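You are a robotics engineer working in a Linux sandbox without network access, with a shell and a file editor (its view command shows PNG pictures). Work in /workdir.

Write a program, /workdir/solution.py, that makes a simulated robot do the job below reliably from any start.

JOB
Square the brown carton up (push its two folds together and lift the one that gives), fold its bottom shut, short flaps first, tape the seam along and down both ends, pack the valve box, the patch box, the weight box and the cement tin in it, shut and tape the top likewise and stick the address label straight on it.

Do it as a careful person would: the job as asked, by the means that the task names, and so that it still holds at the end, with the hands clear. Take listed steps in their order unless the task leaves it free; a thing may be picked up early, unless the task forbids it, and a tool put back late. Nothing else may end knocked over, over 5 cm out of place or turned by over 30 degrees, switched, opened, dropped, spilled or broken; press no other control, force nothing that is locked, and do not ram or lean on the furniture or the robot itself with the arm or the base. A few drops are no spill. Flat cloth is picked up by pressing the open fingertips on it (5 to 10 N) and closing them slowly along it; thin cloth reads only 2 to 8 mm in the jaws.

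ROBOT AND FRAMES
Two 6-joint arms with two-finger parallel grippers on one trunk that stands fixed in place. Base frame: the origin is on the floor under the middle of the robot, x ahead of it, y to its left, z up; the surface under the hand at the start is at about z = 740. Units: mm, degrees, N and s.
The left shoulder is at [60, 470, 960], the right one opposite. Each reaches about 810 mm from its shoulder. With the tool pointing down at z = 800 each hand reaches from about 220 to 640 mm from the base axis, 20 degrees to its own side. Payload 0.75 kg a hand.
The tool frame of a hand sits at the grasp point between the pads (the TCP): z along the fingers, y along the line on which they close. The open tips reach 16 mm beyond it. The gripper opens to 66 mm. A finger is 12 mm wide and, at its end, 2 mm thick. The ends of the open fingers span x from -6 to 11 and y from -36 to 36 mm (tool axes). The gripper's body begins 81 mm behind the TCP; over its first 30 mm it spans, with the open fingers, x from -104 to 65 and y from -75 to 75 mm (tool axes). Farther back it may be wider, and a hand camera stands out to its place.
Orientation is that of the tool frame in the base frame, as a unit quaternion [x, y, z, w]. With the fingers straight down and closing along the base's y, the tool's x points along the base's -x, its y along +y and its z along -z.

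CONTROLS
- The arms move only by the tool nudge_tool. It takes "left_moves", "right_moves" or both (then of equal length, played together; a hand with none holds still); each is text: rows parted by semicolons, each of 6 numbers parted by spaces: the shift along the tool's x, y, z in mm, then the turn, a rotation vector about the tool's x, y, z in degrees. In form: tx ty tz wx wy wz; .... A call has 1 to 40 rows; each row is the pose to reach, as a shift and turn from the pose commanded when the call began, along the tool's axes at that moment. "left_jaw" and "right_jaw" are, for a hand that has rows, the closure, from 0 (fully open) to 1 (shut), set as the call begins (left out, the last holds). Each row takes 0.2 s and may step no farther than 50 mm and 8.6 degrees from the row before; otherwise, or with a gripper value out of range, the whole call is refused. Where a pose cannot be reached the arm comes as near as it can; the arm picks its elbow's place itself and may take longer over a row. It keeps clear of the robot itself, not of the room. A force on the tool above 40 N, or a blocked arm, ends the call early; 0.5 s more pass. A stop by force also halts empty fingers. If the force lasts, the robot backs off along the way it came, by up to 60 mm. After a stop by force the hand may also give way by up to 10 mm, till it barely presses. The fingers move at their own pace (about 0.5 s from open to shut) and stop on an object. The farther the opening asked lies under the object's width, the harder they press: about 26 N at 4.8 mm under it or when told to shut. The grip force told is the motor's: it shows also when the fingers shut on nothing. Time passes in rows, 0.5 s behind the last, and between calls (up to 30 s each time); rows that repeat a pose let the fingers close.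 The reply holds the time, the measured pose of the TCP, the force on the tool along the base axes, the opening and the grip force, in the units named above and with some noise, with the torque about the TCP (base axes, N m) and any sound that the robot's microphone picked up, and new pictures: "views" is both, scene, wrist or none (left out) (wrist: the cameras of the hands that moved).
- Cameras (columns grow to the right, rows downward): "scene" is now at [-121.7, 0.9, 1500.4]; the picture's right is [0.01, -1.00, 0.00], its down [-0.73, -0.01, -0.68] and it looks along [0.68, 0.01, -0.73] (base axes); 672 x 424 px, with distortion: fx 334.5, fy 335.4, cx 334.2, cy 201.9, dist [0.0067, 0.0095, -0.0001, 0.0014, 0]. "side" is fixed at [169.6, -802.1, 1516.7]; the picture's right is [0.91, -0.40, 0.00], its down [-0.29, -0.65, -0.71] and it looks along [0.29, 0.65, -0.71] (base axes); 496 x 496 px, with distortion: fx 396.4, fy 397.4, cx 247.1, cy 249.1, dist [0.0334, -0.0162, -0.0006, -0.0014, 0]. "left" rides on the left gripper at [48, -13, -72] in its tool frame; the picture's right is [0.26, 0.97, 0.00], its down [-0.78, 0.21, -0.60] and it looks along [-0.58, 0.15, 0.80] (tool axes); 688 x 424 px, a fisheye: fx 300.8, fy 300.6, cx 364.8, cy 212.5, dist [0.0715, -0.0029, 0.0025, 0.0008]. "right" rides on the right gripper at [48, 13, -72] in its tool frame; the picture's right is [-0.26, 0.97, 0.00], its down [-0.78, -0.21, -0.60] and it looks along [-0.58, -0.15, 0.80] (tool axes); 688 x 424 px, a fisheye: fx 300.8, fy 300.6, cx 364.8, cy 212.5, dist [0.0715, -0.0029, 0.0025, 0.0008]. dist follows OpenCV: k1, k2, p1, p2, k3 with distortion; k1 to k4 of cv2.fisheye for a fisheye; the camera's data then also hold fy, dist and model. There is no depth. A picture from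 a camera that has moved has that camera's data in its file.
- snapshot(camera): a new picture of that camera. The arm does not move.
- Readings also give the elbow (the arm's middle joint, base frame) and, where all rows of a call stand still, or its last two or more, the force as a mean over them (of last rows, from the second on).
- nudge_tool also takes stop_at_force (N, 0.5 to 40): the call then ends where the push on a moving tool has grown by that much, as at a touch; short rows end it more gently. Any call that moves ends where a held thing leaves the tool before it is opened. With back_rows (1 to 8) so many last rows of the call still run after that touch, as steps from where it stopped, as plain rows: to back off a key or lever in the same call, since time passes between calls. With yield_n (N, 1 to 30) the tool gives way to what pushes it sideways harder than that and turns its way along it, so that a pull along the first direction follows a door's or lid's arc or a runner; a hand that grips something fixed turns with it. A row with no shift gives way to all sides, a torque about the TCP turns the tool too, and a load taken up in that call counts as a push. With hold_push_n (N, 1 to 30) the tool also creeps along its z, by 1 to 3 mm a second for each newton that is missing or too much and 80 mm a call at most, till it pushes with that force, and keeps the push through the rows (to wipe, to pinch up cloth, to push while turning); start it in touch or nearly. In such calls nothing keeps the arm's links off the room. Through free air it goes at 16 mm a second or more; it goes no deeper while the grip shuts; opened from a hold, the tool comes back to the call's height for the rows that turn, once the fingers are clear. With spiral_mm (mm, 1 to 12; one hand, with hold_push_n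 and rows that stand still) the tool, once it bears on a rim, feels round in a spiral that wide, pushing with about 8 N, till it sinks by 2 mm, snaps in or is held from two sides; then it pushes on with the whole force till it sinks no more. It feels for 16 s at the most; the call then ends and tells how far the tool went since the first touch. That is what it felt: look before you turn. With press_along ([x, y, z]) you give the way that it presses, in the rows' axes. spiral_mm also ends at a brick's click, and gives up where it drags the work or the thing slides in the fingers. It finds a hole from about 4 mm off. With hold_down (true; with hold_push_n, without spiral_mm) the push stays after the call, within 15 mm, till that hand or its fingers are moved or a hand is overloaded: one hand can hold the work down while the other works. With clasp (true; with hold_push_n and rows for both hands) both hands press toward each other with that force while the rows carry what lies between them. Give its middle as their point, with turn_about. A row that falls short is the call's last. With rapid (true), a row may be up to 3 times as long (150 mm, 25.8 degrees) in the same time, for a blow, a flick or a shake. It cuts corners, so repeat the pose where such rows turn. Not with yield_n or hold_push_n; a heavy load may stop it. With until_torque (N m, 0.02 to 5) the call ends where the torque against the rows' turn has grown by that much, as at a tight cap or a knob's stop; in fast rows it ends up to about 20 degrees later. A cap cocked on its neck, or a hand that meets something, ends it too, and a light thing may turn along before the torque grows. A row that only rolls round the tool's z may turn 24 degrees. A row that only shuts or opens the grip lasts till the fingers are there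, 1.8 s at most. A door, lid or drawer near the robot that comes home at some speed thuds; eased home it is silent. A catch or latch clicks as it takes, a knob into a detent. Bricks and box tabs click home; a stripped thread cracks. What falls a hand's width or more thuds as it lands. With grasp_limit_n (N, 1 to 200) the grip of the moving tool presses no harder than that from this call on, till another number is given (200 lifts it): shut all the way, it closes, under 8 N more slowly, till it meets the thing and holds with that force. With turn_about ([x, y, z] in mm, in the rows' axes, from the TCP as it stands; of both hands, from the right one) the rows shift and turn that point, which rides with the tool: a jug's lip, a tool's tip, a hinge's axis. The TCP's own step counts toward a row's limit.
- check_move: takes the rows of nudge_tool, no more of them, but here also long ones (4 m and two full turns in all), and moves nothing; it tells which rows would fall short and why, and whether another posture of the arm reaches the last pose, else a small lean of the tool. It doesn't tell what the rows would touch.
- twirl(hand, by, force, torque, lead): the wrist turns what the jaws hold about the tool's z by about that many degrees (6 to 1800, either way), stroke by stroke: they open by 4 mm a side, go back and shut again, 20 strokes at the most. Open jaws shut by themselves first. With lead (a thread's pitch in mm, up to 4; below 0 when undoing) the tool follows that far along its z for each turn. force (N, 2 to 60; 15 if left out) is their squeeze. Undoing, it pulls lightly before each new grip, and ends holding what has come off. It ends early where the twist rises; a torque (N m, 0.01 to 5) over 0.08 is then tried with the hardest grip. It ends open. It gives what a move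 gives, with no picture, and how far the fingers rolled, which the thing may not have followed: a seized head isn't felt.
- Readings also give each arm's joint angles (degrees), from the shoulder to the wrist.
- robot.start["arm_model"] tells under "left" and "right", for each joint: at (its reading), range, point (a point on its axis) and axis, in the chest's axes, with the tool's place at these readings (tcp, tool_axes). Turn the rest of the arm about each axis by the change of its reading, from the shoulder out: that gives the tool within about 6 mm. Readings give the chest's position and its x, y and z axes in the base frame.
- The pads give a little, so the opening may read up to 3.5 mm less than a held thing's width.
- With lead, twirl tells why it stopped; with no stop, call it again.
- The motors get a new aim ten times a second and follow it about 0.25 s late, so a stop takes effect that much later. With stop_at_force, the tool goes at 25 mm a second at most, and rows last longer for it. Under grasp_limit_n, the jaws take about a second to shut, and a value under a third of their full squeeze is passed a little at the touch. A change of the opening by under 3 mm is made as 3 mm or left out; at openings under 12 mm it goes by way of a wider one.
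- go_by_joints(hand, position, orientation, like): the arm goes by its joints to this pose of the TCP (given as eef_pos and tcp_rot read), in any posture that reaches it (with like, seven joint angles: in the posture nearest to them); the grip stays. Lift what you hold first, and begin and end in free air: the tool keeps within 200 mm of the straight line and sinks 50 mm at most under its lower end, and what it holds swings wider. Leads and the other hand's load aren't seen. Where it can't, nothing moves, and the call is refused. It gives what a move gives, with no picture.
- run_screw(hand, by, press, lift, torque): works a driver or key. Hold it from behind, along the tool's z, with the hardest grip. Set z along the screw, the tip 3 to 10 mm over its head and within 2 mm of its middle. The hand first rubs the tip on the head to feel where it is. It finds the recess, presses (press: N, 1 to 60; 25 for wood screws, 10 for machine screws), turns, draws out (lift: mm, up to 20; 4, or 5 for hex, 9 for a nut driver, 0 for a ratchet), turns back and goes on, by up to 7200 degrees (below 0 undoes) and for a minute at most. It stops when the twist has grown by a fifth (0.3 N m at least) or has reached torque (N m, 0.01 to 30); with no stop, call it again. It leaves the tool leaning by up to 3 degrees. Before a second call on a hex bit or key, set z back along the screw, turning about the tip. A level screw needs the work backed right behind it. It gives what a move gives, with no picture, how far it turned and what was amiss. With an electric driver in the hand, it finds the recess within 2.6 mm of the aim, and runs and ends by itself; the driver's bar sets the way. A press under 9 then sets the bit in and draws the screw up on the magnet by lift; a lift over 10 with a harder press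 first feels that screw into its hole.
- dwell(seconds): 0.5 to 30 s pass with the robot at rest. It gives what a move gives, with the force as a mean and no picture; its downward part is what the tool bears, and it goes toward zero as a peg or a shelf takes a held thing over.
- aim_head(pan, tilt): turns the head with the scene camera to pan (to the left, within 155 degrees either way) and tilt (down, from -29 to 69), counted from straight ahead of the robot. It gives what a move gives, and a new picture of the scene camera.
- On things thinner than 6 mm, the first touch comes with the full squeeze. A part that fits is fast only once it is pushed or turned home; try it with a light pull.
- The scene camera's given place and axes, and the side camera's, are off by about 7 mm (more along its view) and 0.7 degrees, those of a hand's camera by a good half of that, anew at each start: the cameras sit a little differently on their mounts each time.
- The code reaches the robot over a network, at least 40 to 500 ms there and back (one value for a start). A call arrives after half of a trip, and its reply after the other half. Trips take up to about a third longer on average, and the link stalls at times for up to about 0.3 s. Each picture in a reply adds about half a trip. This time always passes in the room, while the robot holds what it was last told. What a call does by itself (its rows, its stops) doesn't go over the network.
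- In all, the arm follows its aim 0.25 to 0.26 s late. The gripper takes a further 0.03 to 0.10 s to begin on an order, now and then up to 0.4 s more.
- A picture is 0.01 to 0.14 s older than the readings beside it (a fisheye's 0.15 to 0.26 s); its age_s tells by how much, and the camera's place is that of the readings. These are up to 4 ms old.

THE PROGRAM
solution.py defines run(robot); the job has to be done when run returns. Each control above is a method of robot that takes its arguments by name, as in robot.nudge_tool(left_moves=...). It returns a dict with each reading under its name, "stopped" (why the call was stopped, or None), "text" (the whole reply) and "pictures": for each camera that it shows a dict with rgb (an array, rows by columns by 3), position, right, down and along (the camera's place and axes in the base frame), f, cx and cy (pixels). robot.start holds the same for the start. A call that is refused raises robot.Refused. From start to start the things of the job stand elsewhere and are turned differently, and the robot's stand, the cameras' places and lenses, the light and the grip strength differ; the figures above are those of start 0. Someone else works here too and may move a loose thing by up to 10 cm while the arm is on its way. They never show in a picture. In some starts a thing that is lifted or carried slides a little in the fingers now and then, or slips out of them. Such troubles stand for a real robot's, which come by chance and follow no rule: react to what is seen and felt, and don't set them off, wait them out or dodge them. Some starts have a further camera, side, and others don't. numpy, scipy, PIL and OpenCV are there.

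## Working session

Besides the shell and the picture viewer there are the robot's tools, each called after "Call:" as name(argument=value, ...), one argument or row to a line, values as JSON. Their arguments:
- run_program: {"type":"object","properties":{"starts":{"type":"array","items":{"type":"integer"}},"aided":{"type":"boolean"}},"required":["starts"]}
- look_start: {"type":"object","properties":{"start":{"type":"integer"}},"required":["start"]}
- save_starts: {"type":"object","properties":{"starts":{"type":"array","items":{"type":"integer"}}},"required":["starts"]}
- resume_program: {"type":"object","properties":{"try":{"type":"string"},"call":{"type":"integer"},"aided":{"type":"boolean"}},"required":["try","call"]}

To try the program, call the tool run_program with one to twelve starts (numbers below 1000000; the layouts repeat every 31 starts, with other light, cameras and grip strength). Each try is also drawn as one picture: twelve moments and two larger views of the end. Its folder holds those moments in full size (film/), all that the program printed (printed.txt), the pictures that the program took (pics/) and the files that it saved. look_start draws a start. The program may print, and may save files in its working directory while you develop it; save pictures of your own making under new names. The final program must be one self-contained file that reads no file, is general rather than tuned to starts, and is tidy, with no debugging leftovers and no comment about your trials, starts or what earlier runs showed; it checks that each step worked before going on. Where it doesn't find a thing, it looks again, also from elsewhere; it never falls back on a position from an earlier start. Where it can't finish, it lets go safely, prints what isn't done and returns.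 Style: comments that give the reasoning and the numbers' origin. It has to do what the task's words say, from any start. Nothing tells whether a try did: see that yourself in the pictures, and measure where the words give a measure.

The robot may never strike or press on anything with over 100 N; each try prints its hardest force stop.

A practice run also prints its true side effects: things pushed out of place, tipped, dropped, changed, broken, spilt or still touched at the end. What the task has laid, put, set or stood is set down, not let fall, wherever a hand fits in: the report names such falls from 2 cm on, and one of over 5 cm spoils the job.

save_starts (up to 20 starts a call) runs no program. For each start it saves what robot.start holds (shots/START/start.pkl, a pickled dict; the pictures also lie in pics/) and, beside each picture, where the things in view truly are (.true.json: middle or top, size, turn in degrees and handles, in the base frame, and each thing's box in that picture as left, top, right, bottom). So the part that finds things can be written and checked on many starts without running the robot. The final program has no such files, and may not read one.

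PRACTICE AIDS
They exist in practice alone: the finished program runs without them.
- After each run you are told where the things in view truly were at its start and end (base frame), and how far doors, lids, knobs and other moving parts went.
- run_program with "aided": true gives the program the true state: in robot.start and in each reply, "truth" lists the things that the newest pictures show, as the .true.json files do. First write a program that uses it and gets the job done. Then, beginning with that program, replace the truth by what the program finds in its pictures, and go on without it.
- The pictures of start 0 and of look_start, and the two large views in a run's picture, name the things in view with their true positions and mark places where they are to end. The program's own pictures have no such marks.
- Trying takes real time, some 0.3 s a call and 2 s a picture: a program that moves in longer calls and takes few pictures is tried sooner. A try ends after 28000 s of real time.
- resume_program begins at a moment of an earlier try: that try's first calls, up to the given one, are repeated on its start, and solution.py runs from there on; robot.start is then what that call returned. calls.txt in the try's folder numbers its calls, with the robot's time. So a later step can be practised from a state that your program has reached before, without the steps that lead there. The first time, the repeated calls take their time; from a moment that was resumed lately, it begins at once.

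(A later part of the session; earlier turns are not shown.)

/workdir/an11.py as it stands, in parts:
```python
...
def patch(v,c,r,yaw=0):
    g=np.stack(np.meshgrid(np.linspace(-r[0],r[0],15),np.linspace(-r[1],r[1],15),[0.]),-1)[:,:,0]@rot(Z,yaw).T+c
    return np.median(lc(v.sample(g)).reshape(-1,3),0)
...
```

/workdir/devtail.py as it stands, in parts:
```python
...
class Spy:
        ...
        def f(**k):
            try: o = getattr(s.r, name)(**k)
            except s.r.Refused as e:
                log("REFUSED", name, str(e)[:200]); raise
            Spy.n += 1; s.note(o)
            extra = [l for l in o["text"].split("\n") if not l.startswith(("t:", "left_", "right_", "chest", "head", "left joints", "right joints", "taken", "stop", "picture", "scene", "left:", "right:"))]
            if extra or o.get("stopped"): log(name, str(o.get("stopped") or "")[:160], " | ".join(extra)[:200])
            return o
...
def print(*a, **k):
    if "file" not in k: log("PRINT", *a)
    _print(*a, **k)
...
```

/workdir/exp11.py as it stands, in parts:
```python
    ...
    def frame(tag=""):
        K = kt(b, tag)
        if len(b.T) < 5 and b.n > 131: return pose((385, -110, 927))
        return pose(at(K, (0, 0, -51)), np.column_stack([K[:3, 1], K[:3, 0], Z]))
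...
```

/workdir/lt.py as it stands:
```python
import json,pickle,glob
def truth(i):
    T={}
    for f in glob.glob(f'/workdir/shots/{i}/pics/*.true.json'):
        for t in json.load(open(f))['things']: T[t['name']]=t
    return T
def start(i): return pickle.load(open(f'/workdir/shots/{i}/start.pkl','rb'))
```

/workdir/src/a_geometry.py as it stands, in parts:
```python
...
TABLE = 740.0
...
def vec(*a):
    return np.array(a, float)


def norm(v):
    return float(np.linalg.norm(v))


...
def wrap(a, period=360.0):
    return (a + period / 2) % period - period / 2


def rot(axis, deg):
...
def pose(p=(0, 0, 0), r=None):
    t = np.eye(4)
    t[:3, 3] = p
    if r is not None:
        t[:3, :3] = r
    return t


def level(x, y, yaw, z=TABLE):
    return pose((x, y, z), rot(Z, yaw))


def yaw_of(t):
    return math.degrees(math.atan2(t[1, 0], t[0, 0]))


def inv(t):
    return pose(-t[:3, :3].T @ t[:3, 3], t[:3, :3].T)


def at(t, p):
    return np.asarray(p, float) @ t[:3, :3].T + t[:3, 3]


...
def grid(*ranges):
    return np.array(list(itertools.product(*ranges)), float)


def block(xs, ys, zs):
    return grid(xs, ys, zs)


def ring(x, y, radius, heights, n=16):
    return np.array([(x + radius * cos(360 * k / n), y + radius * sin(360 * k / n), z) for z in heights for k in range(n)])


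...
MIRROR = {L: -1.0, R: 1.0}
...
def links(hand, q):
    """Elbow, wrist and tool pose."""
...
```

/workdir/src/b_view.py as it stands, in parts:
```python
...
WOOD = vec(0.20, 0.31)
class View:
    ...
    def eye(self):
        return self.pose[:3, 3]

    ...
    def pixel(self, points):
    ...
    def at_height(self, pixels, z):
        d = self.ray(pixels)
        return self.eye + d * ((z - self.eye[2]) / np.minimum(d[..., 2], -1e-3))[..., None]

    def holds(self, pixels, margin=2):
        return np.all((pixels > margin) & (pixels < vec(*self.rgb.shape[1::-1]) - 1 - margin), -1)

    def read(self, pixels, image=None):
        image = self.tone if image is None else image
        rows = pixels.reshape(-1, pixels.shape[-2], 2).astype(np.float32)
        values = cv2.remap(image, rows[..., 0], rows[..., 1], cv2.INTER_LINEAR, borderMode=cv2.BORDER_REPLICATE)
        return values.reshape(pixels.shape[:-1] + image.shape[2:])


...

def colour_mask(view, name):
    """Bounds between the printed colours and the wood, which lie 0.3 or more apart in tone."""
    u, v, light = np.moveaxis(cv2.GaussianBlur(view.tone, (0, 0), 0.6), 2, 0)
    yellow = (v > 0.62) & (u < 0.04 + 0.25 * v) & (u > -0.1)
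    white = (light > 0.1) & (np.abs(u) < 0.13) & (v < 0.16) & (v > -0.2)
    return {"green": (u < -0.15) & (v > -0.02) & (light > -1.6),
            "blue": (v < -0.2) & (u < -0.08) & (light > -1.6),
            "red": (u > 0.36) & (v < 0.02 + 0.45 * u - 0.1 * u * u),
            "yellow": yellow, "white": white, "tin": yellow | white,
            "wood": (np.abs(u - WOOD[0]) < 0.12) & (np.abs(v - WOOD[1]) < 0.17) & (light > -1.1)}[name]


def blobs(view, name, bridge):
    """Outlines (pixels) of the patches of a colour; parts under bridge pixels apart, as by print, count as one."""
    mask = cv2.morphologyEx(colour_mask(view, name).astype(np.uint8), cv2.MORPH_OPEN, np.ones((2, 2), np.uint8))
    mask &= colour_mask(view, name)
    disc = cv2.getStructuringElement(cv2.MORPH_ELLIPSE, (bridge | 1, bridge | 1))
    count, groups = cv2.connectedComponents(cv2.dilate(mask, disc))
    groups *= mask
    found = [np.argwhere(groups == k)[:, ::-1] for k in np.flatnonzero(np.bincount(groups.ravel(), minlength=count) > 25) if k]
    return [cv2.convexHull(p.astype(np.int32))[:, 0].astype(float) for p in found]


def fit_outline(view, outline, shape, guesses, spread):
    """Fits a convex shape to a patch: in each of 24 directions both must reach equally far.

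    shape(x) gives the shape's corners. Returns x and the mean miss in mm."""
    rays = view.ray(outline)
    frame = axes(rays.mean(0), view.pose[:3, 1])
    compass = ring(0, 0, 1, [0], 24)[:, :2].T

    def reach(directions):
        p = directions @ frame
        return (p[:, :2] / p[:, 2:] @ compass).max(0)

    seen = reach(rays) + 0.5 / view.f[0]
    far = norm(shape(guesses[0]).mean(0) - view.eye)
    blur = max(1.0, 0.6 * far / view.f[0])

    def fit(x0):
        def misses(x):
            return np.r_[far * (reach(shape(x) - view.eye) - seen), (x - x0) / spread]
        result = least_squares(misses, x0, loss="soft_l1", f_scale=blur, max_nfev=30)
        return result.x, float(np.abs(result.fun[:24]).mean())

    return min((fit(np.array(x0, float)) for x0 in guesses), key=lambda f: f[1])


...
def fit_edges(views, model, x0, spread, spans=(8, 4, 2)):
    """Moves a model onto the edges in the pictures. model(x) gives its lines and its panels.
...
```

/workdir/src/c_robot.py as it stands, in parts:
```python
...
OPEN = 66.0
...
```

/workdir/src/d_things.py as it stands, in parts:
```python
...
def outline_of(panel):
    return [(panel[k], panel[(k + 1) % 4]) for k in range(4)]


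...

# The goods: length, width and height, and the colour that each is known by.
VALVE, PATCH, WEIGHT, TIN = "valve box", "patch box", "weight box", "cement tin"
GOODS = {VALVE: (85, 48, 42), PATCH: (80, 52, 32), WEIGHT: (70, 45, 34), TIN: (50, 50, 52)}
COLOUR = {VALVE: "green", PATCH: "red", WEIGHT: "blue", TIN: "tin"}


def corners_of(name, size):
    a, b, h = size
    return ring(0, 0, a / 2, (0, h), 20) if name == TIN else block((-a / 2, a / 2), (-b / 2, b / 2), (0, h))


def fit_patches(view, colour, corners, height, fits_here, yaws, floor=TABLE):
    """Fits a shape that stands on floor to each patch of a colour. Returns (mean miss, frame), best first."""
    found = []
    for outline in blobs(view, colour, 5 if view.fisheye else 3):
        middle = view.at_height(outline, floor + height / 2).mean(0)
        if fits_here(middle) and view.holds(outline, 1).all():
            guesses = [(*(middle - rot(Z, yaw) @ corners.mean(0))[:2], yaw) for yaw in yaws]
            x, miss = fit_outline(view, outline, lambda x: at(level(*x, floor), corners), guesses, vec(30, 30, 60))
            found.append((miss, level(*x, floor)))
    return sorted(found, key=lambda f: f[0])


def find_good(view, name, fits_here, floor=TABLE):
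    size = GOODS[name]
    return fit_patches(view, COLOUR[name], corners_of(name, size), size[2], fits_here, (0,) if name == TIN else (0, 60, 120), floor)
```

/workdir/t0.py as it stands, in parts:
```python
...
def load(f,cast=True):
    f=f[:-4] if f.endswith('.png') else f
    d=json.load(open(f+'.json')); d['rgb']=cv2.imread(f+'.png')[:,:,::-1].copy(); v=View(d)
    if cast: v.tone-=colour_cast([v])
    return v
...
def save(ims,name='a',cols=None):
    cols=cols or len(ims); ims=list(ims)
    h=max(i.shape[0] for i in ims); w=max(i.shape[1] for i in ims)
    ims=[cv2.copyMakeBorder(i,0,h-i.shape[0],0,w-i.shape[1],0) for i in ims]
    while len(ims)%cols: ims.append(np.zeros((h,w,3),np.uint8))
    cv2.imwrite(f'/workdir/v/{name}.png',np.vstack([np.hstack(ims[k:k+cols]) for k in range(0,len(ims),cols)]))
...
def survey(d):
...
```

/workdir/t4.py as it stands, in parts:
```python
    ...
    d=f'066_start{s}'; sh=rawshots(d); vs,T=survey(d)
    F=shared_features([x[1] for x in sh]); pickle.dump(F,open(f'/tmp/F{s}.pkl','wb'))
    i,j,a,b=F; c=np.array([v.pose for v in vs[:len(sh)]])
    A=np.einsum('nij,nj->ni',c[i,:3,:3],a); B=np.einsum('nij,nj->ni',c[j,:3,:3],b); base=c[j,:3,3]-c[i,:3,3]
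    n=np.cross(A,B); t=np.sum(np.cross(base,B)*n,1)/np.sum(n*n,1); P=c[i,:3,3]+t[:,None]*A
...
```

View /workdir/v/a.png

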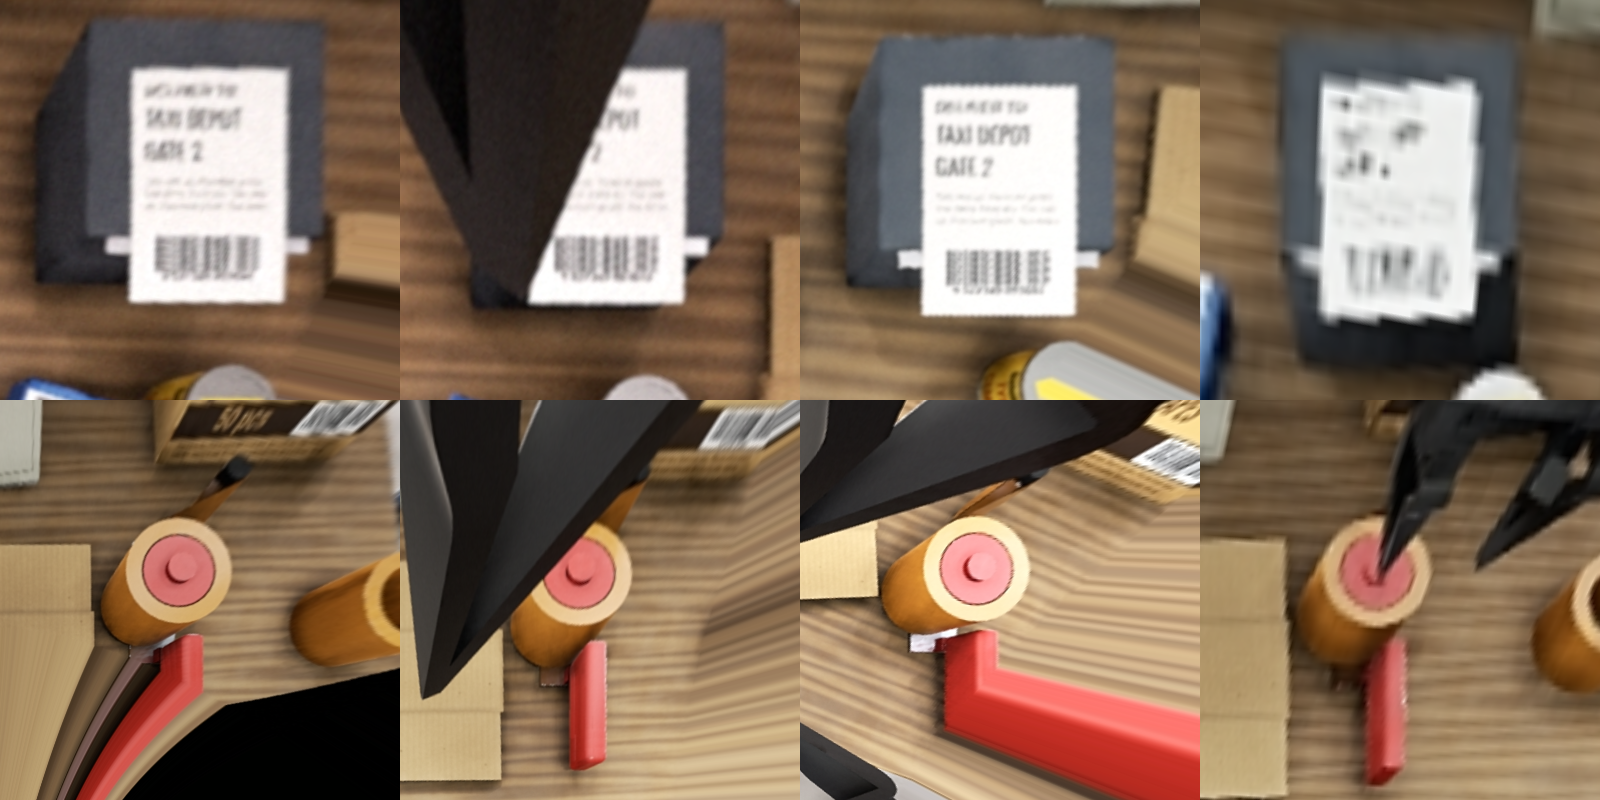

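```bash
cd /workdir && python3 - <<'EOF'
s=open('src/b_view.py').read()
a=s.index('def colour_mask'); b=s.index('def fit_outline')
s=s[:a]+'''def colour_mask(view, name):
    """Bounds between the printed colours and the wood, which lie 0.3 or more apart in tone."""
    u, v, light = np.moveaxis(cv2.GaussianBlur(view.tone, (0, 0), 0.6), 2, 0)
    return {"green": (u < -0.15) & (v > -0.02) & (light > -1.6),
            "blue": (u < -0.08) & (v < -0.2 + 0.3 * np.minimum(0, light + 1.2)),
            "red": (u > 0.36) & (v < 0.02 + 0.45 * u - 0.1 * u * u),
            "yellow": (v > 0.62) & (u < 0.04 + 0.25 * v) & (u > -0.1),
            "white": (light > 0.1) & (u < 0.13) & (u > -0.2) & (v < 0.16) & (v > -0.2),
            "wood": (np.abs(u - WOOD[0]) < 0.12) & (np.abs(v - WOOD[1]) < 0.17) & (light > -1.1)}[name]


def disc(size):
    return cv2.getStructuringElement(cv2.MORPH_ELLIPSE, (int(size) | 1,) * 2)


def blobs(view, name, with_print=0):
    """Outlines (pixels) of the patches of a colour. White that touches one and reaches no farther than with_print
    pixels from it is print, and belongs to it."""
    mask = colour_mask(view, name).astype(np.uint8)
    mask &= cv2.morphologyEx(mask, cv2.MORPH_OPEN, np.ones((2, 2), np.uint8))
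    if with_print:
        away = cv2.distanceTransform(1 - mask, cv2.DIST_L2, 3)
        whites, count = ndimage.label(colour_mask(view, "white"))
        index = np.arange(count + 1)
        belongs = (ndimage.minimum(away, whites, index) < 3) & (ndimage.maximum(away, whites, index) < with_print) & (index > 0)
        mask |= belongs[whites]
    count, groups = cv2.connectedComponents(cv2.dilate(mask, disc(5 if view.fisheye else 3)))
    groups *= mask
    found = [np.argwhere(groups == k)[:, ::-1] for k in np.flatnonzero(np.bincount(groups.ravel(), minlength=count) > 25) if k]
    return [cv2.convexHull(p.astype(np.int32))[:, 0].astype(float) for p in found]


'''+s[b:]
open('src/b_view.py','w').write(s)
s=open('src/d_things.py').read()
s=s[:s.index('# The goods')]+'''# The goods: length, width and height, and the colour that each is known by.
VALVE, PATCH, WEIGHT, TIN = "valve box", "patch box", "weight box", "cement tin"
GOODS = {VALVE: (85, 48, 42), PATCH: (80, 52, 32), WEIGHT: (70, 45, 34), TIN: (50, 50, 52)}
COLOUR = {VALVE: "green", PATCH: "red", WEIGHT: "blue", TIN: "yellow"}
# The tape gun lies on its side. Its frame is on the roller, x toward the nose and y toward the roll.
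GUN_MIDDLE = TABLE + 29
HANDLE = block((-295, -168), (22, 44), (-17, 17))
HUB = ring(-105, 59, 37, [25], 20)
# The label lies on the feeder, x toward its heading; the peel bar sticks out beside its free end.
FEEDER_TOP = TABLE + 75
LABEL_HALF = vec(57, 38)
LABEL_WHITE = np.vstack([block((-57, 57), (-38, 38), [0]), block((-32, -24), (-50, 50), [0])])


def corners_of(name):
    a, b, h = GOODS[name]
    return ring(0, 0, a / 2, (0, h), 20) if name == TIN else block((-a / 2, a / 2), (-b / 2, b / 2), (0, h))


def fit_patches(view, outlines, corners, floor, fits_here, yaws):
    """Fits a shape, whose frame is at the height floor, to each patch. Returns (mean miss, frame), best first."""
    found = []
    for outline in outlines:
        middle = view.at_height(outline, floor + corners[:, 2].mean()).mean(0)
        if fits_here(middle) and view.holds(outline, 1).all():
            guesses = [(*(middle - rot(Z, yaw) @ corners.mean(0))[:2], yaw) for yaw in yaws]
            x, miss = fit_outline(view, outline, lambda x: at(level(*x, floor), corners), guesses, vec(99, 99, 60))
            found.append((miss, level(*x, floor)))
    return sorted(found, key=lambda f: f[0])


def find_good(view, name, fits_here, floor=TABLE):
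    # The tin's white lid reaches 25 mm from its yellow tag.
    print_reach = 32 * view.f[0] / (view.eye[2] - floor - GOODS[name][2])
    outlines = blobs(view, COLOUR[name], print_reach)
    return fit_patches(view, outlines, corners_of(name), floor, fits_here, (0,) if name == TIN else (0, 60, 120))


def find_gun(view):
    """The gun's frame from its red handle and its red hub, or None."""
    outlines = blobs(view, "red")
    handles, hubs = (fit_patches(view, outlines, shape - shape.mean(0) * (1, 1, 0), GUN_MIDDLE, lambda p: p[1] < -150, yaws)
                     for shape, yaws in ((HANDLE, (-50, 0, 50)), (HUB, (0,))))
    apart = (HUB.mean(0) - HANDLE.mean(0)) * (1, 1, 0)
    pairs = [(a + b + abs(norm(hub[:3, 3] - handle[:3, 3]) - norm(apart)), handle[:3, 3], hub[:3, 3])
             for a, handle in handles for b, hub in hubs]
    miss, handle, hub = min(pairs, key=lambda p: p[0], default=(99, None, None))
    if miss > 20:
        return None
    turn = rot(Z, math.degrees(math.atan2(*(hub - handle)[1::-1]) - math.atan2(apart[1], apart[0])))
    return pose((handle + hub) / 2 - turn @ (HUB.mean(0) + HANDLE.mean(0)) * (0.5, 0.5, 0), turn)


def label_model(height):
    def model(x):
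        sheet = at(level(*x, height), np.array([(1, 1, 0), (1, -1, 0), (-1, -1, 0), (-1, 1, 0)]) * (*LABEL_HALF, 0))
        return np.array(outline_of(sheet)), []
    return model


def find_label(view, height, white, yaw, fits_here):
    """The label's frame, or None."""
    found = fit_patches(view, blobs(view, "white"), white, height, fits_here, (yaw - 25, yaw + 25))
    if not found or found[0][0] > 8:
        return None
    x, _ = fit_edges([view], label_model(height), (*found[0][1][:2, 3], yaw_of(found[0][1])), (4, 4, 4), (3, 2))
    return level(*x, height)
'''
open('src/d_things.py','w').write(s)
EOF
cat > t3.py <<'EOF'
exec(open('t0.py').read())
for s in (0,4,13,22,24):
    vs,T=survey(f'066_start{s}')
    for name in GOODS:
        t=T[name]; out=[]
        for k in (17,4,5,7,9):
            v=vs[k]; f=find_good(v,name,lambda p:200<p[0]<660 and -250<p[1]<480)
            out.append('%s %.1f/%.0f %s %.0f'%(v.name[0],f[0][0],f[1][0] if len(f)>1 else 0,(f[0][1][:2,3]-t['centre'][:2]).round(),wrap(yaw_of(f[0][1])-t['yaw'],180)*(name!=TIN)) if f else '-')
        print(s,name[:3],' | '.join(out))
    t=T.get('red tape gun'); out=[]
    if t:
        G=level(*t['centre'][:2],t['yaw'],769)@pose((141.5,-50.5,0))
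        for k in (17,4,3,14):
            g=find_gun(vs[k]); out.append('-' if g is None else '%s %.1f'%((at(g,(-192,33,0))-at(G,(-192,33,0)))[:2],yaw_of(g)-yaw_of(G)))
    t=T['address label']
    for k in (17,5,9):
        g=find_label(vs[k],FEEDER_TOP,LABEL_WHITE,0,lambda p:400<p[0]<680 and -100<p[1]<400); out.append('lab -' if g is None else 'lab %s %.1f'%(g[:2,3]-t['centre'][:2],yaw_of(g)-t['yaw']-90))
    print('  gun',' | '.join(out))
EOF
python3 t3.py
```

```text
0 val s 3.5/0 [ 7. -3.] 2 | s 3.7/0 [ 7. -3.] 1 | - | l 2.5/0 [ 8. -8.] 1 | -
0 pat s 3.8/0 [10. -1.] -3 | s 3.6/0 [ 9. -0.] -5 | l 1.0/0 [ 7. -2.] -0 | - | l 1.0/0 [ 7. -2.] 0
0 wei s 3.5/0 [8. 1.] -3 | s 3.5/0 [ 9. -1.] 3 | l 1.5/0 [ 7. -4.] -0 | l 1.4/0 [ 8. -4.] 5 | l 1.2/0 [ 8. -3.] -1
0 cem s 0.9/0 [ 9. -3.] 0 | s 0.9/0 [ 9. -3.] 0 | - | l 1.8/0 [ 8. -6.] -0 | l 0.8/0 [ 7. -5.] 0
  gun lab [ 6.9 -2.5] -0.4 | lab [ 5.4 -3.8] -0.3 | lab [ 3.5 -6. ] -6.3
4 val s 5.3/0 [12. -5.] 0 | s 5.6/0 [12. -5.] 0 | - | l 2.5/0 [10. -3.] -5 | -
4 pat s 4.9/0 [ 7. -7.] -1 | s 4.9/0 [ 7. -7.] 0 | l 2.1/0 [ 7. -4.] -1 | l 12.1/0 [ 7. -4.] -5 | l 4.7/0 [ 6. -2.] 7
4 wei s 2.6/0 [10. -6.] -1 | s 2.6/0 [ 9. -6.] 6 | l 1.6/0 [11. -4.] 1 | - | l 2.6/0 [ 9. -5.] -0
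4 cem s 12.3/0 [-1. -3.] -0 | s 12.3/0 [-1. -3.] -0 | l 13.2/22 [ 7. -2.] -0 | l 2.0/0 [ 6. -3.] -0 | l 0.8/0 [ 8. -5.] -0
  gun [-2.6  7.8] -1.1 | [-2.6  7.8] -1.2 | - | - | lab [ 2.8 -4.3] 0.7 | lab [ 5.7 -0.9] -0.4 | lab [ -0.2 -10.7] 3.6
13 val s 2.9/0 [-6. -4.] -2 | s 2.7/0 [-6. -4.] -2 | - | l 1.7/0 [-5. -5.] -1 | l 1.5/0 [-6. -4.] -0
13 pat s 4.0/0 [-1. -3.] -0 | s 3.7/0 [-3. -4.] 1 | l 0.6/0 [-6. -3.] -1 | l 2.1/0 [-2. -6.] 0 | l 1.1/0 [-6. -4.] -0
13 wei s 3.1/0 [-4. -5.] -2 | s 3.1/0 [-4. -4.] -2 | l 5.5/0 [-10. -10.] 3 | l 1.7/0 [-4. -5.] -2 | l 2.1/0 [-6. -5.] -1
13 cem s 0.7/0 [-4. -4.] -0 | s 0.7/0 [-4. -4.] -0 | l 1.1/0 [-6. -7.] -0 | l 2.6/0 [-7. -7.] 0 | l 0.8/0 [-6. -6.] -0
  gun [-12.7  -3.4] -1.3 | [-12.   -2.7] -1.3 | [-11.7   3.5] -4.4 | - | lab [-7.  -4.9] 0.2 | lab [-6.7 -5.6] -0.4 | lab [-98.3 308.7] 80.2
22 val s 4.6/0 [8. 3.] 6 | s 4.6/0 [8. 3.] 6 | - | l 4.4/0 [  8. -10.] 1 | -
22 pat s 6.2/0 [7. 5.] -5 | s 5.9/0 [7. 5.] -5 | - | l 2.2/0 [6. 1.] -6 | -
22 wei s 4.1/0 [8. 5.] 1 | s 4.2/0 [6. 4.] 3 | l 1.9/0 [4. 4.] 0 | l 1.8/0 [6. 4.] 0 | l 2.2/0 [4. 4.] 1
22 cem s 13.8/0 [2. 8.] 0 | s 14.2/0 [-1.  8.] -0 | - | l 1.8/0 [ 6. -0.] -0 | -
  gun [4.9 5.5] 1.3 | [5.1 5.4] 1.4 | - | - | lab [2.9 5.4] -0.8 | lab [3.1 5.7] -0.3 | lab [2.  4.5] -0.5
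24 val s 3.1/0 [-0.  1.] -2 | s 3.1/0 [-0.  1.] -2 | - | l 1.6/0 [2. 0.] -3 | -
24 pat s 4.8/0 [6. 4.] -15 | s 5.9/0 [6. 4.] -15 | l 1.1/0 [1. 2.] -1 | - | l 1.5/0 [1. 2.] -0
24 wei s 3.5/0 [3. 3.] 1 | s 3.5/0 [2. 3.] 4 | l 2.5/0 [-0. -1.] -7 | l 1.4/0 [3. 1.] -0 | l 2.2/0 [1. 2.] 1
24 cem s 13.5/0 [-7.  1.] 0 | s 13.6/0 [-7.  1.] 0 | - | l 1.7/0 [ 3. -4.] 0 | -
  gun [-5.4  3.1] 0.7 | [-4.   2.5] 1.1 | - | [-0.5  0.9] -0.4 | lab [-0.7  0.8] -0.7 | lab [-0.5  0.6] -0.2 | lab [-1.8  0.3] -0.6
```

```bash
cd /workdir && sed -i 's/ndimage.minimum(away, whites, index) < 3)/ndimage.minimum(away, whites, index) < 4.5)/' src/b_view.py && cat > t6.py <<'EOF'
__name__='x'; exec(open('t4.py').read())
ims=[]
for s in (0,4,13,22,24):
    d=f'066_start{s}'; vs,T=survey(d); v=vs[-1]
    g=grid(np.arange(900,150,-2.),np.arange(560,-1000,-2.),[740]); p=v.pixel(g).reshape(375,780,2); im=v.read(p,v.rgb)[:,:,::-1].copy()
    i,j,a,b=pickle.load(open(f'/tmp/F{s}.pkl','rb')); c=np.array([v.pose for v in vs[:17]])
    A=np.einsum('nij,nj->ni',c[i,:3,:3],a); B=np.einsum('nij,nj->ni',c[j,:3,:3],b); base=c[j,:3,3]-c[i,:3,3]
    n=np.cross(A,B); t=np.sum(np.cross(base,B)*n,1)/np.sum(n*n,1); P=c[i,:3,3]+t[:,None]*A
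    na,nb=np.cross(base,A),np.cross(base,B); e=np.abs(300*np.sum(na*B,1)/np.sqrt(np.sum(na*na+nb*nb,1)))
    for q in P[(e<0.6)&(np.linalg.norm(n,axis=1)>0.2)&(P[:,2]>745)]:
        cv2.circle(im,(int((560-q[1])/2),int((900-q[0])/2)),1,(0,255,0) if q[2]<822 else (255,255,0) if q[2]<900 else (255,0,255),-1)
    for x in range(200,900,100): im[(900-x)//2,::4]=255; cv2.putText(im,str(x),(0,(900-x)//2),0,0.4,(0,255,255))
    for y in range(-900,600,100): im[::4,(560-y)//2]=255; cv2.putText(im,str(y),((560-y)//2-10,372),0,0.35,(0,255,255))
    ims.append(im)
save(ims,'a',2)
EOF
python3 t6.py
```

```text
(no output)
```

View /workdir/v/a.png

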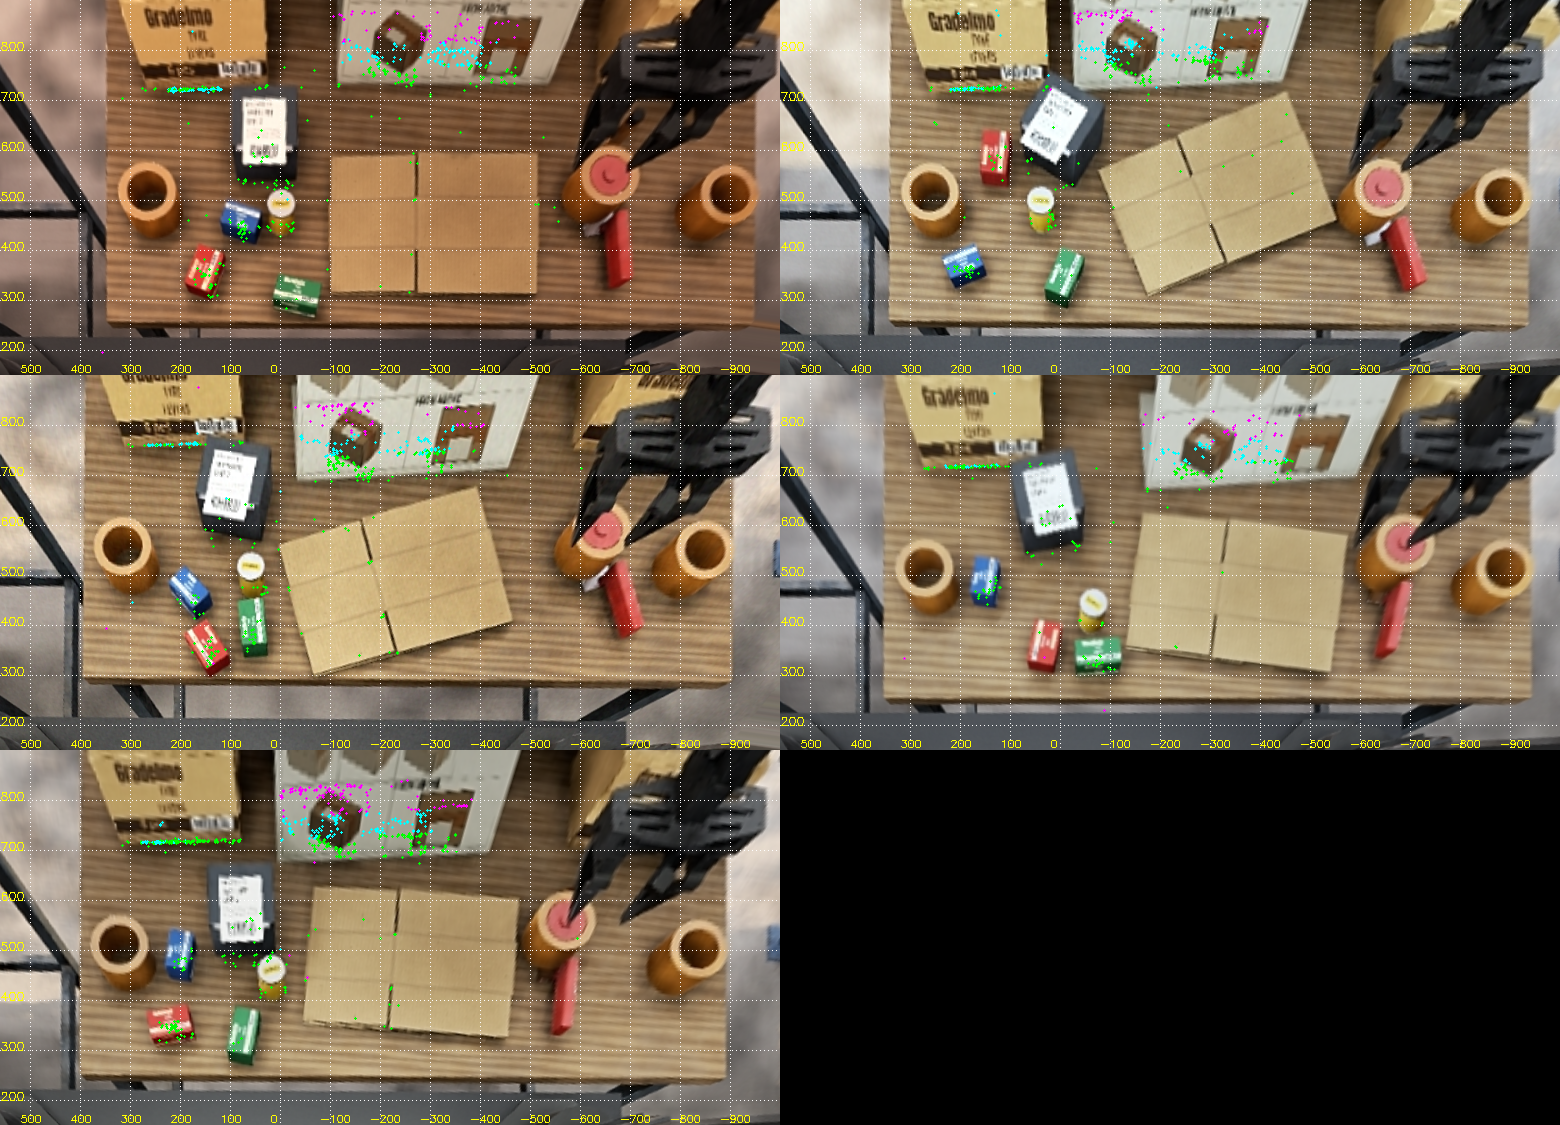

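```bash
cd /workdir
for r in 010 011; do grep -v "^ *#.*\[\]" runs/${r}_*/log.txt | cut -c1-200 | sed -n '1,60p' | grep -v carton | tail -32; done; grep -A12 "^def run" runs/010_*/solution.py | head -5
```

```text
#55 at 60 r at [ 408.  -193.8  897.6] err [3.  0.5 6.4] [ 0.7 -0.9 -0.2] F [1.1, 0.6, 4.7] w 66.0 0.1
#63 at 90 r at [ 401.8 -123.7  912.4] err [-3.2 -1.7  5.9] [ 0.8 -0.2  0.2] F [-8.8, -5.4, 3.0] w 66.0 0.1
#78 at 110 r at [403.6 -72.1 902.3] err [-1.4 -1.4  4.9] [ 0.5 -0.1  0.2] F [-9.1, -7.0, 4.2] w 66.0 0.1
#97 at 130 r at [404.  -25.9 877.4] err [-1.  -0.3  6. ] [ 0.5 -0.1  0.2] F [-8.6, -7.6, 5.4] w 66.0 0.0
#47  l at [401.9 139.8 769.7] err [ 6.9 -3.5  9.4] [-0.4 -0.7  0.7] F [2.6, -2.9, 9.1] w 66.0 0.0
#47  r at [ 397.1 -253.3  853.3] err [-2.9 -1.6 -7.9] [-0.1  1.3 -0.1] F [1.0, -1.9, -7.0] w 66.0 0.1
#49 at 60 r at [ 410.2 -204.8  894.2] err [ 5.2 -5.   6.3] [ 0.1 -1.3 -0.2] F [2.7, -6.3, 5.0] w 66.0 0.1
#51 at 90 r at [ 404.5 -126.5  909.9] err [-0.5 -1.5  6.4] [ 0.9 -0.2  0. ] F [-8.9, -7.8, 3.8] w 66.0 0.1
#56 at 105 r at [ 414.2 -103.2  905.4] err [  9.2 -14.5   6.4] [ 0.4 -0.7 -1. ] F [-11.5, -28.4, 8.3] w 66.0 0.0
  #60 ['stops so far: 1, the hardest at 40 N', 'stopped in row 28 (right hand): the force on the tool passed its limit at 40 N (the readings are from after the stop); the commanded pose is now the mea
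STOP stopped in row 28 (right hand): the force on the tool passed its limit at 40 N (the readings are from after the stop); the commanded pose is now the measured one
#61 at 120 r at [422.9 -95.  897.6] err [0. 0. 0.] [0. 0. 0.] F [4.6, 3.4, -1.8] w 66.0 0.0
def run(robot):
    b = Bot(robot, **RES)
    b.move({L: shifted(b.cmd[L], vec(0, 10, 20))}, mm=5)
    b.move({L: shifted(b.cmd[L], vec(0, 150, 150))}); state(b); b.carton()
    B = vec(405, -107, 743)
```

```bash
cd /workdir && for d in runs/00[5-9]_*; do if grep -q lifted $d/log.txt 2>/dev/null; then echo $d; grep -E "pushed|lifted|h[0-9] r|carton" $d/log.txt | cut -c1-150 | tail -16; fi; done | tail -24; grep -v carton runs/019_*/log.txt | cut -c1-140 | tail -10;  grep carton runs/019_*/log.txt | cut -c1-130 | tail -9
```

```text
runs/008_start8
#16 h0 r at [ 390.8 -327.8  754.6] err [-4.   5.8  2.2] [1.5 0.1 0.2] F [-8.0, -1.0, 3.5] w 66.0 0.0
#26 pushed l at [394.5 140.6 759.6] err [ 6.  -0.5 13.8] [-0.5 -1.3 -0.6] F None w None None
#26 pushed r at [ 400.4 -291.5  754.4] err [  5.6 -11.9   7.1] [ 0.7 -1.3  0.1] F None w None None
    #26 carton C[399, 8, 742] y-93 t0 Ktf=0 Kw=178[391, -161, 752] fbf=0 lbf=0 ltf=0 lw=2[401, 43, 749] rbf=0 rtf=0 rw=2[390, -197, 746]
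#27 lifted r at [ 395.  -288.5  781.4] err [  0.2 -11.9 -10.9] [-0.3  0.2  0.8] F [2.9, -15.2, -9.5] w 65.7 0.1
    #27 carton C[397, 9, 751] y-93 t4 Ktf=0 Kw=178[387, -159, 774] fbf=0 lbf=0 ltf=0 lw=2[399, 44, 755] rbf=0 rtf=0 rw=2[385, -195, 770]
#31 h3 r at [ 388.6 -304.6  754.9] err [-3.8  5.4 -6.2] [1.1 1.2 0.3] F [8.1, 1.5, -7.7] w 66.0 0.1
#39 pushed l at [398.2 143.2 759.6] err [ 9.7  2.1 13.8] [-0.5 -1.6 -0.5] F None w None None
#39 pushed r at [ 396.2 -287.   758.9] err [  3.8 -19.   -1.7] [-0.5 -1.3  1.5] F None w None None
    #39 carton C[407, 13, 742] y-90 t0 Kbf=0 Kw=178[407, -157, 752] fbf=0 lbf=0 ltf=0 lw=2[407, 48, 749] rbf=0 rtf=0 rw=2[408, -192, 745]
#40 lifted r at [ 392.9 -281.2  794.8] err [  0.5 -16.2 -10.8] [-0.8  0.1  0.9] F [-1.9, -20.3, -6.6] w 65.7 0.1
    #40 carton C[406, 13, 742] y-91 t0 Kbf=0 Kw=165[404, -151, 789] fbf=0 lbf=0 ltf=0 lw=14[406, 52, 767] rbf=0 rtf=0 rw=14[404, -190, 764]
#57 th 90 l at [412.5 144.4 835.9] err [ 1.3  3.2 -0.4] [ 0.7 -0.4 -0. ] F [-11.2, 6.0, 6.3] w 66.0 0.0
#57 th 90 r at [ 415.5 -128.5  899.7] err [-1.  -3.2 -5.1] [ 0.4  1.  -0.4] F [-4.2, -6.9, -3.1] w 66.0 0.1
#60 th 100 l at [414.3 144.6 834.8] err [ 3.8  4.1 -2.4] [ 0.7 -0.3 -0.1] F [1.6, 2.5, 0.1] w 66.0 0.0
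#60 th 100 r at [ 413.7 -114.6  902.5] err [ 0.  -2.9  5.7] [ 0.9  0.1 -0.1] F [-8.4, -9.1, 5.2] w 66.0 0.1
#63 th 110 l at [412.2 144.9 830.6] err [2.3 3.1 1.2] [ 0.7 -0.8 -0. ] F [-7.7, 5.7, 4.9] w 66.0 0.0
#63 th 110 r at [ 414.9 -104.4  894.9] err [ 0.1 -3.6  7.3] [ 0.9 -0.  -0.1] F [-9.2, -9.7, 5.4] w 66.0 0.1
#66 th 120 l at [413.4 144.8 824.1] err [ 1.4  4.1 -1.1] [ 1.  -0.2 -0.1] F [-10.4, 6.9, 5.8] w 66.0 0.0
#66 th 120 r at [414.3 -92.9 884.5] err [ 0.6 -1.5  6.9] [ 0.9  0.2 -0.5] F [-8.0, -8.5, 5.2] w 66.0 0.0
#69 th 130 l at [412.4 144.7 815.7] err [ 0.6  3.5 -0.4] [ 0.9 -0.4 -0. ] F [-10.9, 7.0, 5.6] w 66.0 0.1
#69 th 130 r at [415.1 -83.9 868.6] err [ 0.4 -0.2  8.5] [ 1.  -0.  -0.3] F [-9.3, -7.5, 6.2] w 66.0 0.1
    #57 carton C[430, 0, 742] y-88 t0 Kbf=0 Ktf=0 Kw=87[430, 9, 916] fbf=0 lbf=0 ltf=0 lw=92[427, 126, 828] rbf=0 rtf=0 rw=92[434,
    #60 carton C[434, -15, 742] y-87 t0 Kbf=0 Ktf=0 Kw=77[432, 22, 911] fbf=0 lbf=0 ltf=0 lw=102[426, 125, 826] rbf=0 rtf=0 rw=102
    #63 carton C[434, -26, 742] y-87 t0 Kbf=0 Ktf=0 Kw=69[430, 34, 905] fbf=0 lbf=0 ltf=0 lw=110[425, 125, 823] rbf=0 rtf=0 rw=110
    #66 carton C[432, -35, 745] y-85 t1 Kbf=0 Ktf=0 Kw=59[426, 47, 897] fbf=0 lbf=0 ltf=0 lw=120[419, 127, 823] rbf=0 rtf=0 rw=120
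    #69 carton C[435, -49, 744] y-84 t1 Kbf=0 Ktf=0 Kw=49[424, 59, 879] lbf=0 ltf=0 lw=130[417, 126, 814] rbf=0 rtf=0 rw=130[442, 
    #72 carton C[431, -49, 742] y-85 t0 Kbf=0 Ktf=0 Kw=60[423, 36, 893] lbf=0 ltf=0 lw=120[416, 115, 816] rbf=0 rtf=0 rw=120[438, 
    #74 carton C[431, -49, 742] y-85 t0 Kbf=0 Ktf=0 Kw=68[425, 14, 903] lbf=0 ltf=0 lw=111[417, 104, 822] rbf=0 rtf=0 rw=111[439, 
    #76 carton C[431, -49, 742] y-85 t0 Kbf=0 Ktf=0 Kw=85[430, -35, 915] lbf=0 ltf=0 lw=94[419, 80, 828] rbf=0 rtf=0 rw=94[442, -1
    #78 carton C[431, -49, 742] y-85 t0 Kbf=0 Ktf=0 Kw=85[430, -35, 915] lbf=0 ltf=0 lw=94[419, 79, 828] rbf=0 rtf=0 rw=94[442, -1
```

```bash
cd /workdir && sed -n '/^def run/,$p' runs/009_*/solution.py | cut -c1-200; cut -c1-170 runs/009_*/log.txt | tail -12; grep -A3 -B1 "carton" runs/011_*/log.txt | grep carton | cut -c1-140 | head -5
```

```text
def run(robot):
    b = Bot(robot, **RES)
    B = vec(400, -107, 743)
    def C(a, r=170): return B + r * vec(0, -math.cos(math.radians(a)), math.sin(math.radians(a)))
    def tip(a, r=172, ln=25): return tipat(C(a, r), lean(ln, Y), -Y)
    b.move({R: shifted(b.cmd[R], vec(0, 0, 18))}, mm=5)
    for a in (25, 30, 35): b.move({R: shifted(tip(a), vec(0, 3, 5))}, mm=6)
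    state(b); b.rep("35"); b.carton()
    b.move({R: shifted(b.cmd[R], vec(0, -40, 0))}, mm=6); state(b); b.rep("free", [R]); b.carton()
    b.call("dwell", seconds=10); state(b); b.carton()
    # left hand leans far over, so that the wall can rise
    b.move({L: shifted(b.cmd[L], vec(0, 0, 120))})
    b.call("snapshot", camera="side")
#45 35 l at [399.1 144.8 759.8] err [10.6  3.7 14. ] [-0.5 -1.5 -0.2] F [-2.8, 12.3, 20.1] w 66.0 0.2
#45 35 r at [ 396.7 -255.2  851.3] err [-3.3 -3.5 -9.9] [-0.2  1.3  0.1] F [-0.4, -4.8, -7.9] w 66.0 0.1
    #45 carton C[408, 13, 742] y-90 t0 Kbf=0 Ktf=0 Kw=143[408, -123, 848] fbf=0 ftf=0 lbf=0 ltf=0 lw=36[408, 66, 796] rbf=0
#47 free r at [ 399.  -288.6  854.7] err [-1.   3.1 -6.5] [0.4 0.9 0. ] F [11.5, 4.6, -6.4] w 66.0 0.1
    #47 carton C[409, 12, 742] y-90 t0 Kbf=0 Ktf=0 Kw=177[409, -158, 752] fbf=0 ftf=0 lbf=0 ltf=0 lw=2[409, 47, 749]
    #49 carton C[409, 12, 742] y-90 t0 Kbf=0 Ktf=0 Kw=177[409, -158, 752] fbf=0 ftf=0 lbf=0 ltf=0 lw=2[409, 47, 749]
    #47 carton C[408, 19, 747] y-91 t3 Kw=148[405, -122, 846] fbf=0 ftf=0 lbf=0 ltf=0 lw=31[409, 70, 793] rbf=0 rtf=0 rw=31[404, -172, 800]
    #49 carton C[415, 19, 746] y-89 t2 Kw=123[417, -70, 894] fbf=0 ftf=0 lbf=0 ltf=0 lw=56[414, 96, 817] rbf=0 rtf=0 rw=56[419, -147, 823]
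    #51 carton C[418, 6, 742] y-88 t0 Kbf=0 Kw=89[418, 8, 915] fbf=0 lbf=0 ltf=0 lw=90[413, 129, 829] rbf=0 rtf=0 rw=90[423, -115, 829]
    #54 carton C[413, 13, 742] y-90 t0 Ktf=0 Kw=116[413, -62, 898] fbf=0 lbf=0 ltf=0 lw=63[414, 97, 821] rbf=0 rtf=0 rw=63[412, -146, 819]
    #56 carton C[426, 9, 766] y-87 t12 Kw=91[424, 40, 937] fbf=0 ftf=0 lbf=0 ltf=0 lw=88[418, 143, 827] rbf=0 rtf=0 rw=88[432, -95, 876]
```

```bash
cd /workdir && cat > src/e_room.py <<'EOF'


# ---------------------------------------------------------------- what is where, and keeping clear of it

# The hand as balls (x, y, z, radius in the tool's frame), from the sizes given and from pictures of it.
# A finger thickens from 2 mm at its end to 42 mm; its balls are (x, how far outside the pad, z, radius).
FINGER = [(x, out, z, r) for out, z, r in ((0, 13, 3), (3.5, 2, 4.5), (6.5, -12, 7)) for x in (-3, 8)] + [(2, 10, -32, 12), (0, 14, -58, 18)]
BODY = ([(x, y, -96, 16) for x in (-10, 10) for y in (-60, -30, 0, 30, 60)]
        + [(50, 0, -98, 16), (-45, 0, -112, 22), (-83, 0, -113, 22), (0, 0, -135, 38), (0, 0, -190, 40)])
# The gun with its roll, in its own frame.
GUN_BALLS = np.array([(0, 0, 0, 27), (-40, 22, 0, 30), (-105, 59, 0, 58), (-150, 10, 0, 30), (-230, 33, 0, 22), (-280, 33, 0, 22)], float)


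def placed(t, balls):
    return np.column_stack([at(t, balls[:, :3]), balls[:, 3]])


def hand_balls(hand, poses, opening=OPEN):
    own = [(x, s * (opening / 2 + out), z, r) for s in (1, -1) for x, out, z, r in FINGER] + BODY + [(50, 13 * MIRROR[hand], -76, 16)]
    return np.vstack([placed(t, np.array(own, float)) for t in poses])


def arm_balls(arm, q):
    elbow, wrist, tool = links(arm.hand, q)
    forearm = [(*(elbow + s * (wrist - elbow)), 42) for s in np.linspace(0, 0.85, 6)]
    return np.vstack([forearm, hand_balls(arm.hand, [tool], arm.jaw)] + ([] if arm.load is None else [placed(tool, arm.load)]))


def points_as_balls(points, radius=0.0):
    return np.column_stack([points, np.full(len(points), radius)])


class Solid:
    """An upright box in a frame, from corner low to corner high, with its upright edges rounded by round_by."""

    def __init__(self, frame, low, high, round_by=0.0):
        self.into = inv(frame @ pose(np.add(low, high) / 2))
        self.half = np.subtract(high, low) / 2 - (round_by, round_by, 0)
        self.round_by = round_by

    def clearance(self, balls):
        d = np.abs(at(self.into, balls[:, :3])) - self.half
        flat = np.hypot(*np.maximum(d[:, :2], 0).T) + np.minimum(d[:, :2].max(1), 0) - self.round_by
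        away = np.hypot(np.maximum(flat, 0), np.maximum(d[:, 2], 0)) + np.minimum(np.maximum(flat, d[:, 2]), 0)
        return float(np.min(away - balls[:, 3], initial=999))


def good_solid(name, frame):
    a, b, h = GOODS[name]
    return Solid(frame, (-a / 2, -b / 2, 0), (a / 2, b / 2, h), a / 2 if name == TIN else 0)


def gun_solids(frame):
    return [Solid(frame, (-159, 5, -29), (-51, 113, 29), 54), Solid(frame, (-295, 20, -29), (-160, 46, 18)),
            Solid(frame, (-180, -12, -29), (12, 32, 26))]


def feeder_solids(label):
    return [Solid(label, (-34, -60, -75), (86, 60, 2)), Solid(label, (-58, -39, -3), (0, 39, 2))]


class Room:
    """solids holds a list of Solid under each name."""

    def __init__(self):
        base = np.eye(4)
        self.front = self.left = None
        self.solids = {"stand": [Solid(base, (-400, -900, 0), (172, 900, 835))],
                       # The picture board and the stock cartons; nothing of the job lies as far back.
                       "back": [Solid(base, (672, -1200, 0), (1200, 900, 1150))]}

    def clearance(self, balls, skip=(), only=None):
        names = [name for name in only or self.solids if name in self.solids and name not in skip]
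        return min((solid.clearance(balls) for name in names for solid in self.solids[name]), default=999.0)

    def map_bench(self, view, known):
        """Finds the bench's front and left edges, and whatever else stands on it. known: point clouds to leave out."""
        xs, ys = np.arange(190, 670, 5.0), np.arange(-950, 750, 5.0)
        pixels = view.pixel(grid(xs, ys, [TABLE])).reshape(len(xs), len(ys), 2)
        wood = colour_mask(view, "wood").astype(np.uint8)
        for points in known:
            cv2.fillConvexPoly(wood, cv2.convexHull(view.pixel(points).round().astype(np.int32)), 1)
        bare = (view.read(pixels, wood) > 0) & view.holds(pixels)
        bare = cv2.morphologyEx(bare.astype(np.uint8), cv2.MORPH_OPEN, disc(5)) > 0
        # The top's front face is wood too, and seems to add 15 mm.
        self.front = np.median(xs[bare[:, np.abs(ys + 200) < 300].argmax(0)]) + 15
        self.left = np.median(ys[::-1][bare[xs > self.front + 20, ::-1].argmax(1)])
        taken = ~bare & (xs > self.front + 15)[:, None] & (ys < self.left - 15) & (ys > self.left - 1280)
        taken = cv2.morphologyEx(cv2.morphologyEx(taken.astype(np.uint8), cv2.MORPH_OPEN, disc(5)), cv2.MORPH_CLOSE, disc(9))
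        self.solids["spares"] = []
        for contour in cv2.findContours(taken, cv2.RETR_EXTERNAL, cv2.CHAIN_APPROX_NONE)[0]:
            if cv2.contourArea(contour) > 80:
                (j, i), radius = cv2.minEnclosingCircle(contour)
                radius = 5 * radius
                self.solids["spares"].append(Solid(level(xs[0] + 5 * i, ys[0] + 5 * j, 0), (-radius, -radius, 0), (radius, radius, 52), radius))
EOF
cat > t8.py <<'EOF'
exec(open('t0.py').read())
for s in (0,4,13,22,24):
    vs,T=survey(f'066_start{s}'); v=vs[-1]; room=Room(); known=[]
    for name in GOODS:
        f=find_good(v,name,lambda p:200<p[0]<660 and -250<p[1]<480); known.append(at(f[0][1],corners_of(name)))
    lab=find_label(v,FEEDER_TOP,LABEL_WHITE,0,lambda p:400<p[0]<680 and -100<p[1]<400); known.append(at(lab,block((-58,90),(-62,62),(-75,0))))
    g=find_gun(v); known.append(at(g,np.vstack([ring(-105,59,56,(-29,29)),HANDLE,block((-180,12),(-12,32),(-29,26))])))
    room.map_bench(v,known)
    print(s,room.front,room.left,[(inv(x.into)[:2,3],round(x.round_by)) for x in room.solids['spares']],T['spare tape roll']['centre'])
EOF
python3 t8.py
```

```text
0 270.0 345.0 [(array([ 630., -800.]), 74), (array([492.5, 252.5]), 71), (array([ 489.4, -868.7]), 89)] [470.0, 250.0, 764.0]
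4 270.0 340.0 [(array([ 625. , -777.5]), 78), (array([488.9, 250.7]), 69), (array([ 477.5, -865. ]), 93)] [470.0, 250.0, 764.0]
13 310.0 390.0 [(array([531. , 301.6]), 73), (array([ 562.8, -805. ]), 114)] [520.0, 300.0, 764.0]
22 270.0 350.0 [(array([ 640., -825.]), 47), (array([ 625. , -637.5]), 55), (array([487.5, 257.5]), 70), (array([ 490., -855.]), 86)] [470.0, 250.0, 764.0]
24 265.0 400.0 [(array([ 620., -775.]), 87), (array([486., 307.]), 71), (array([ 480., -805.]), 83)] [470.0, 300.0, 764.0]
```

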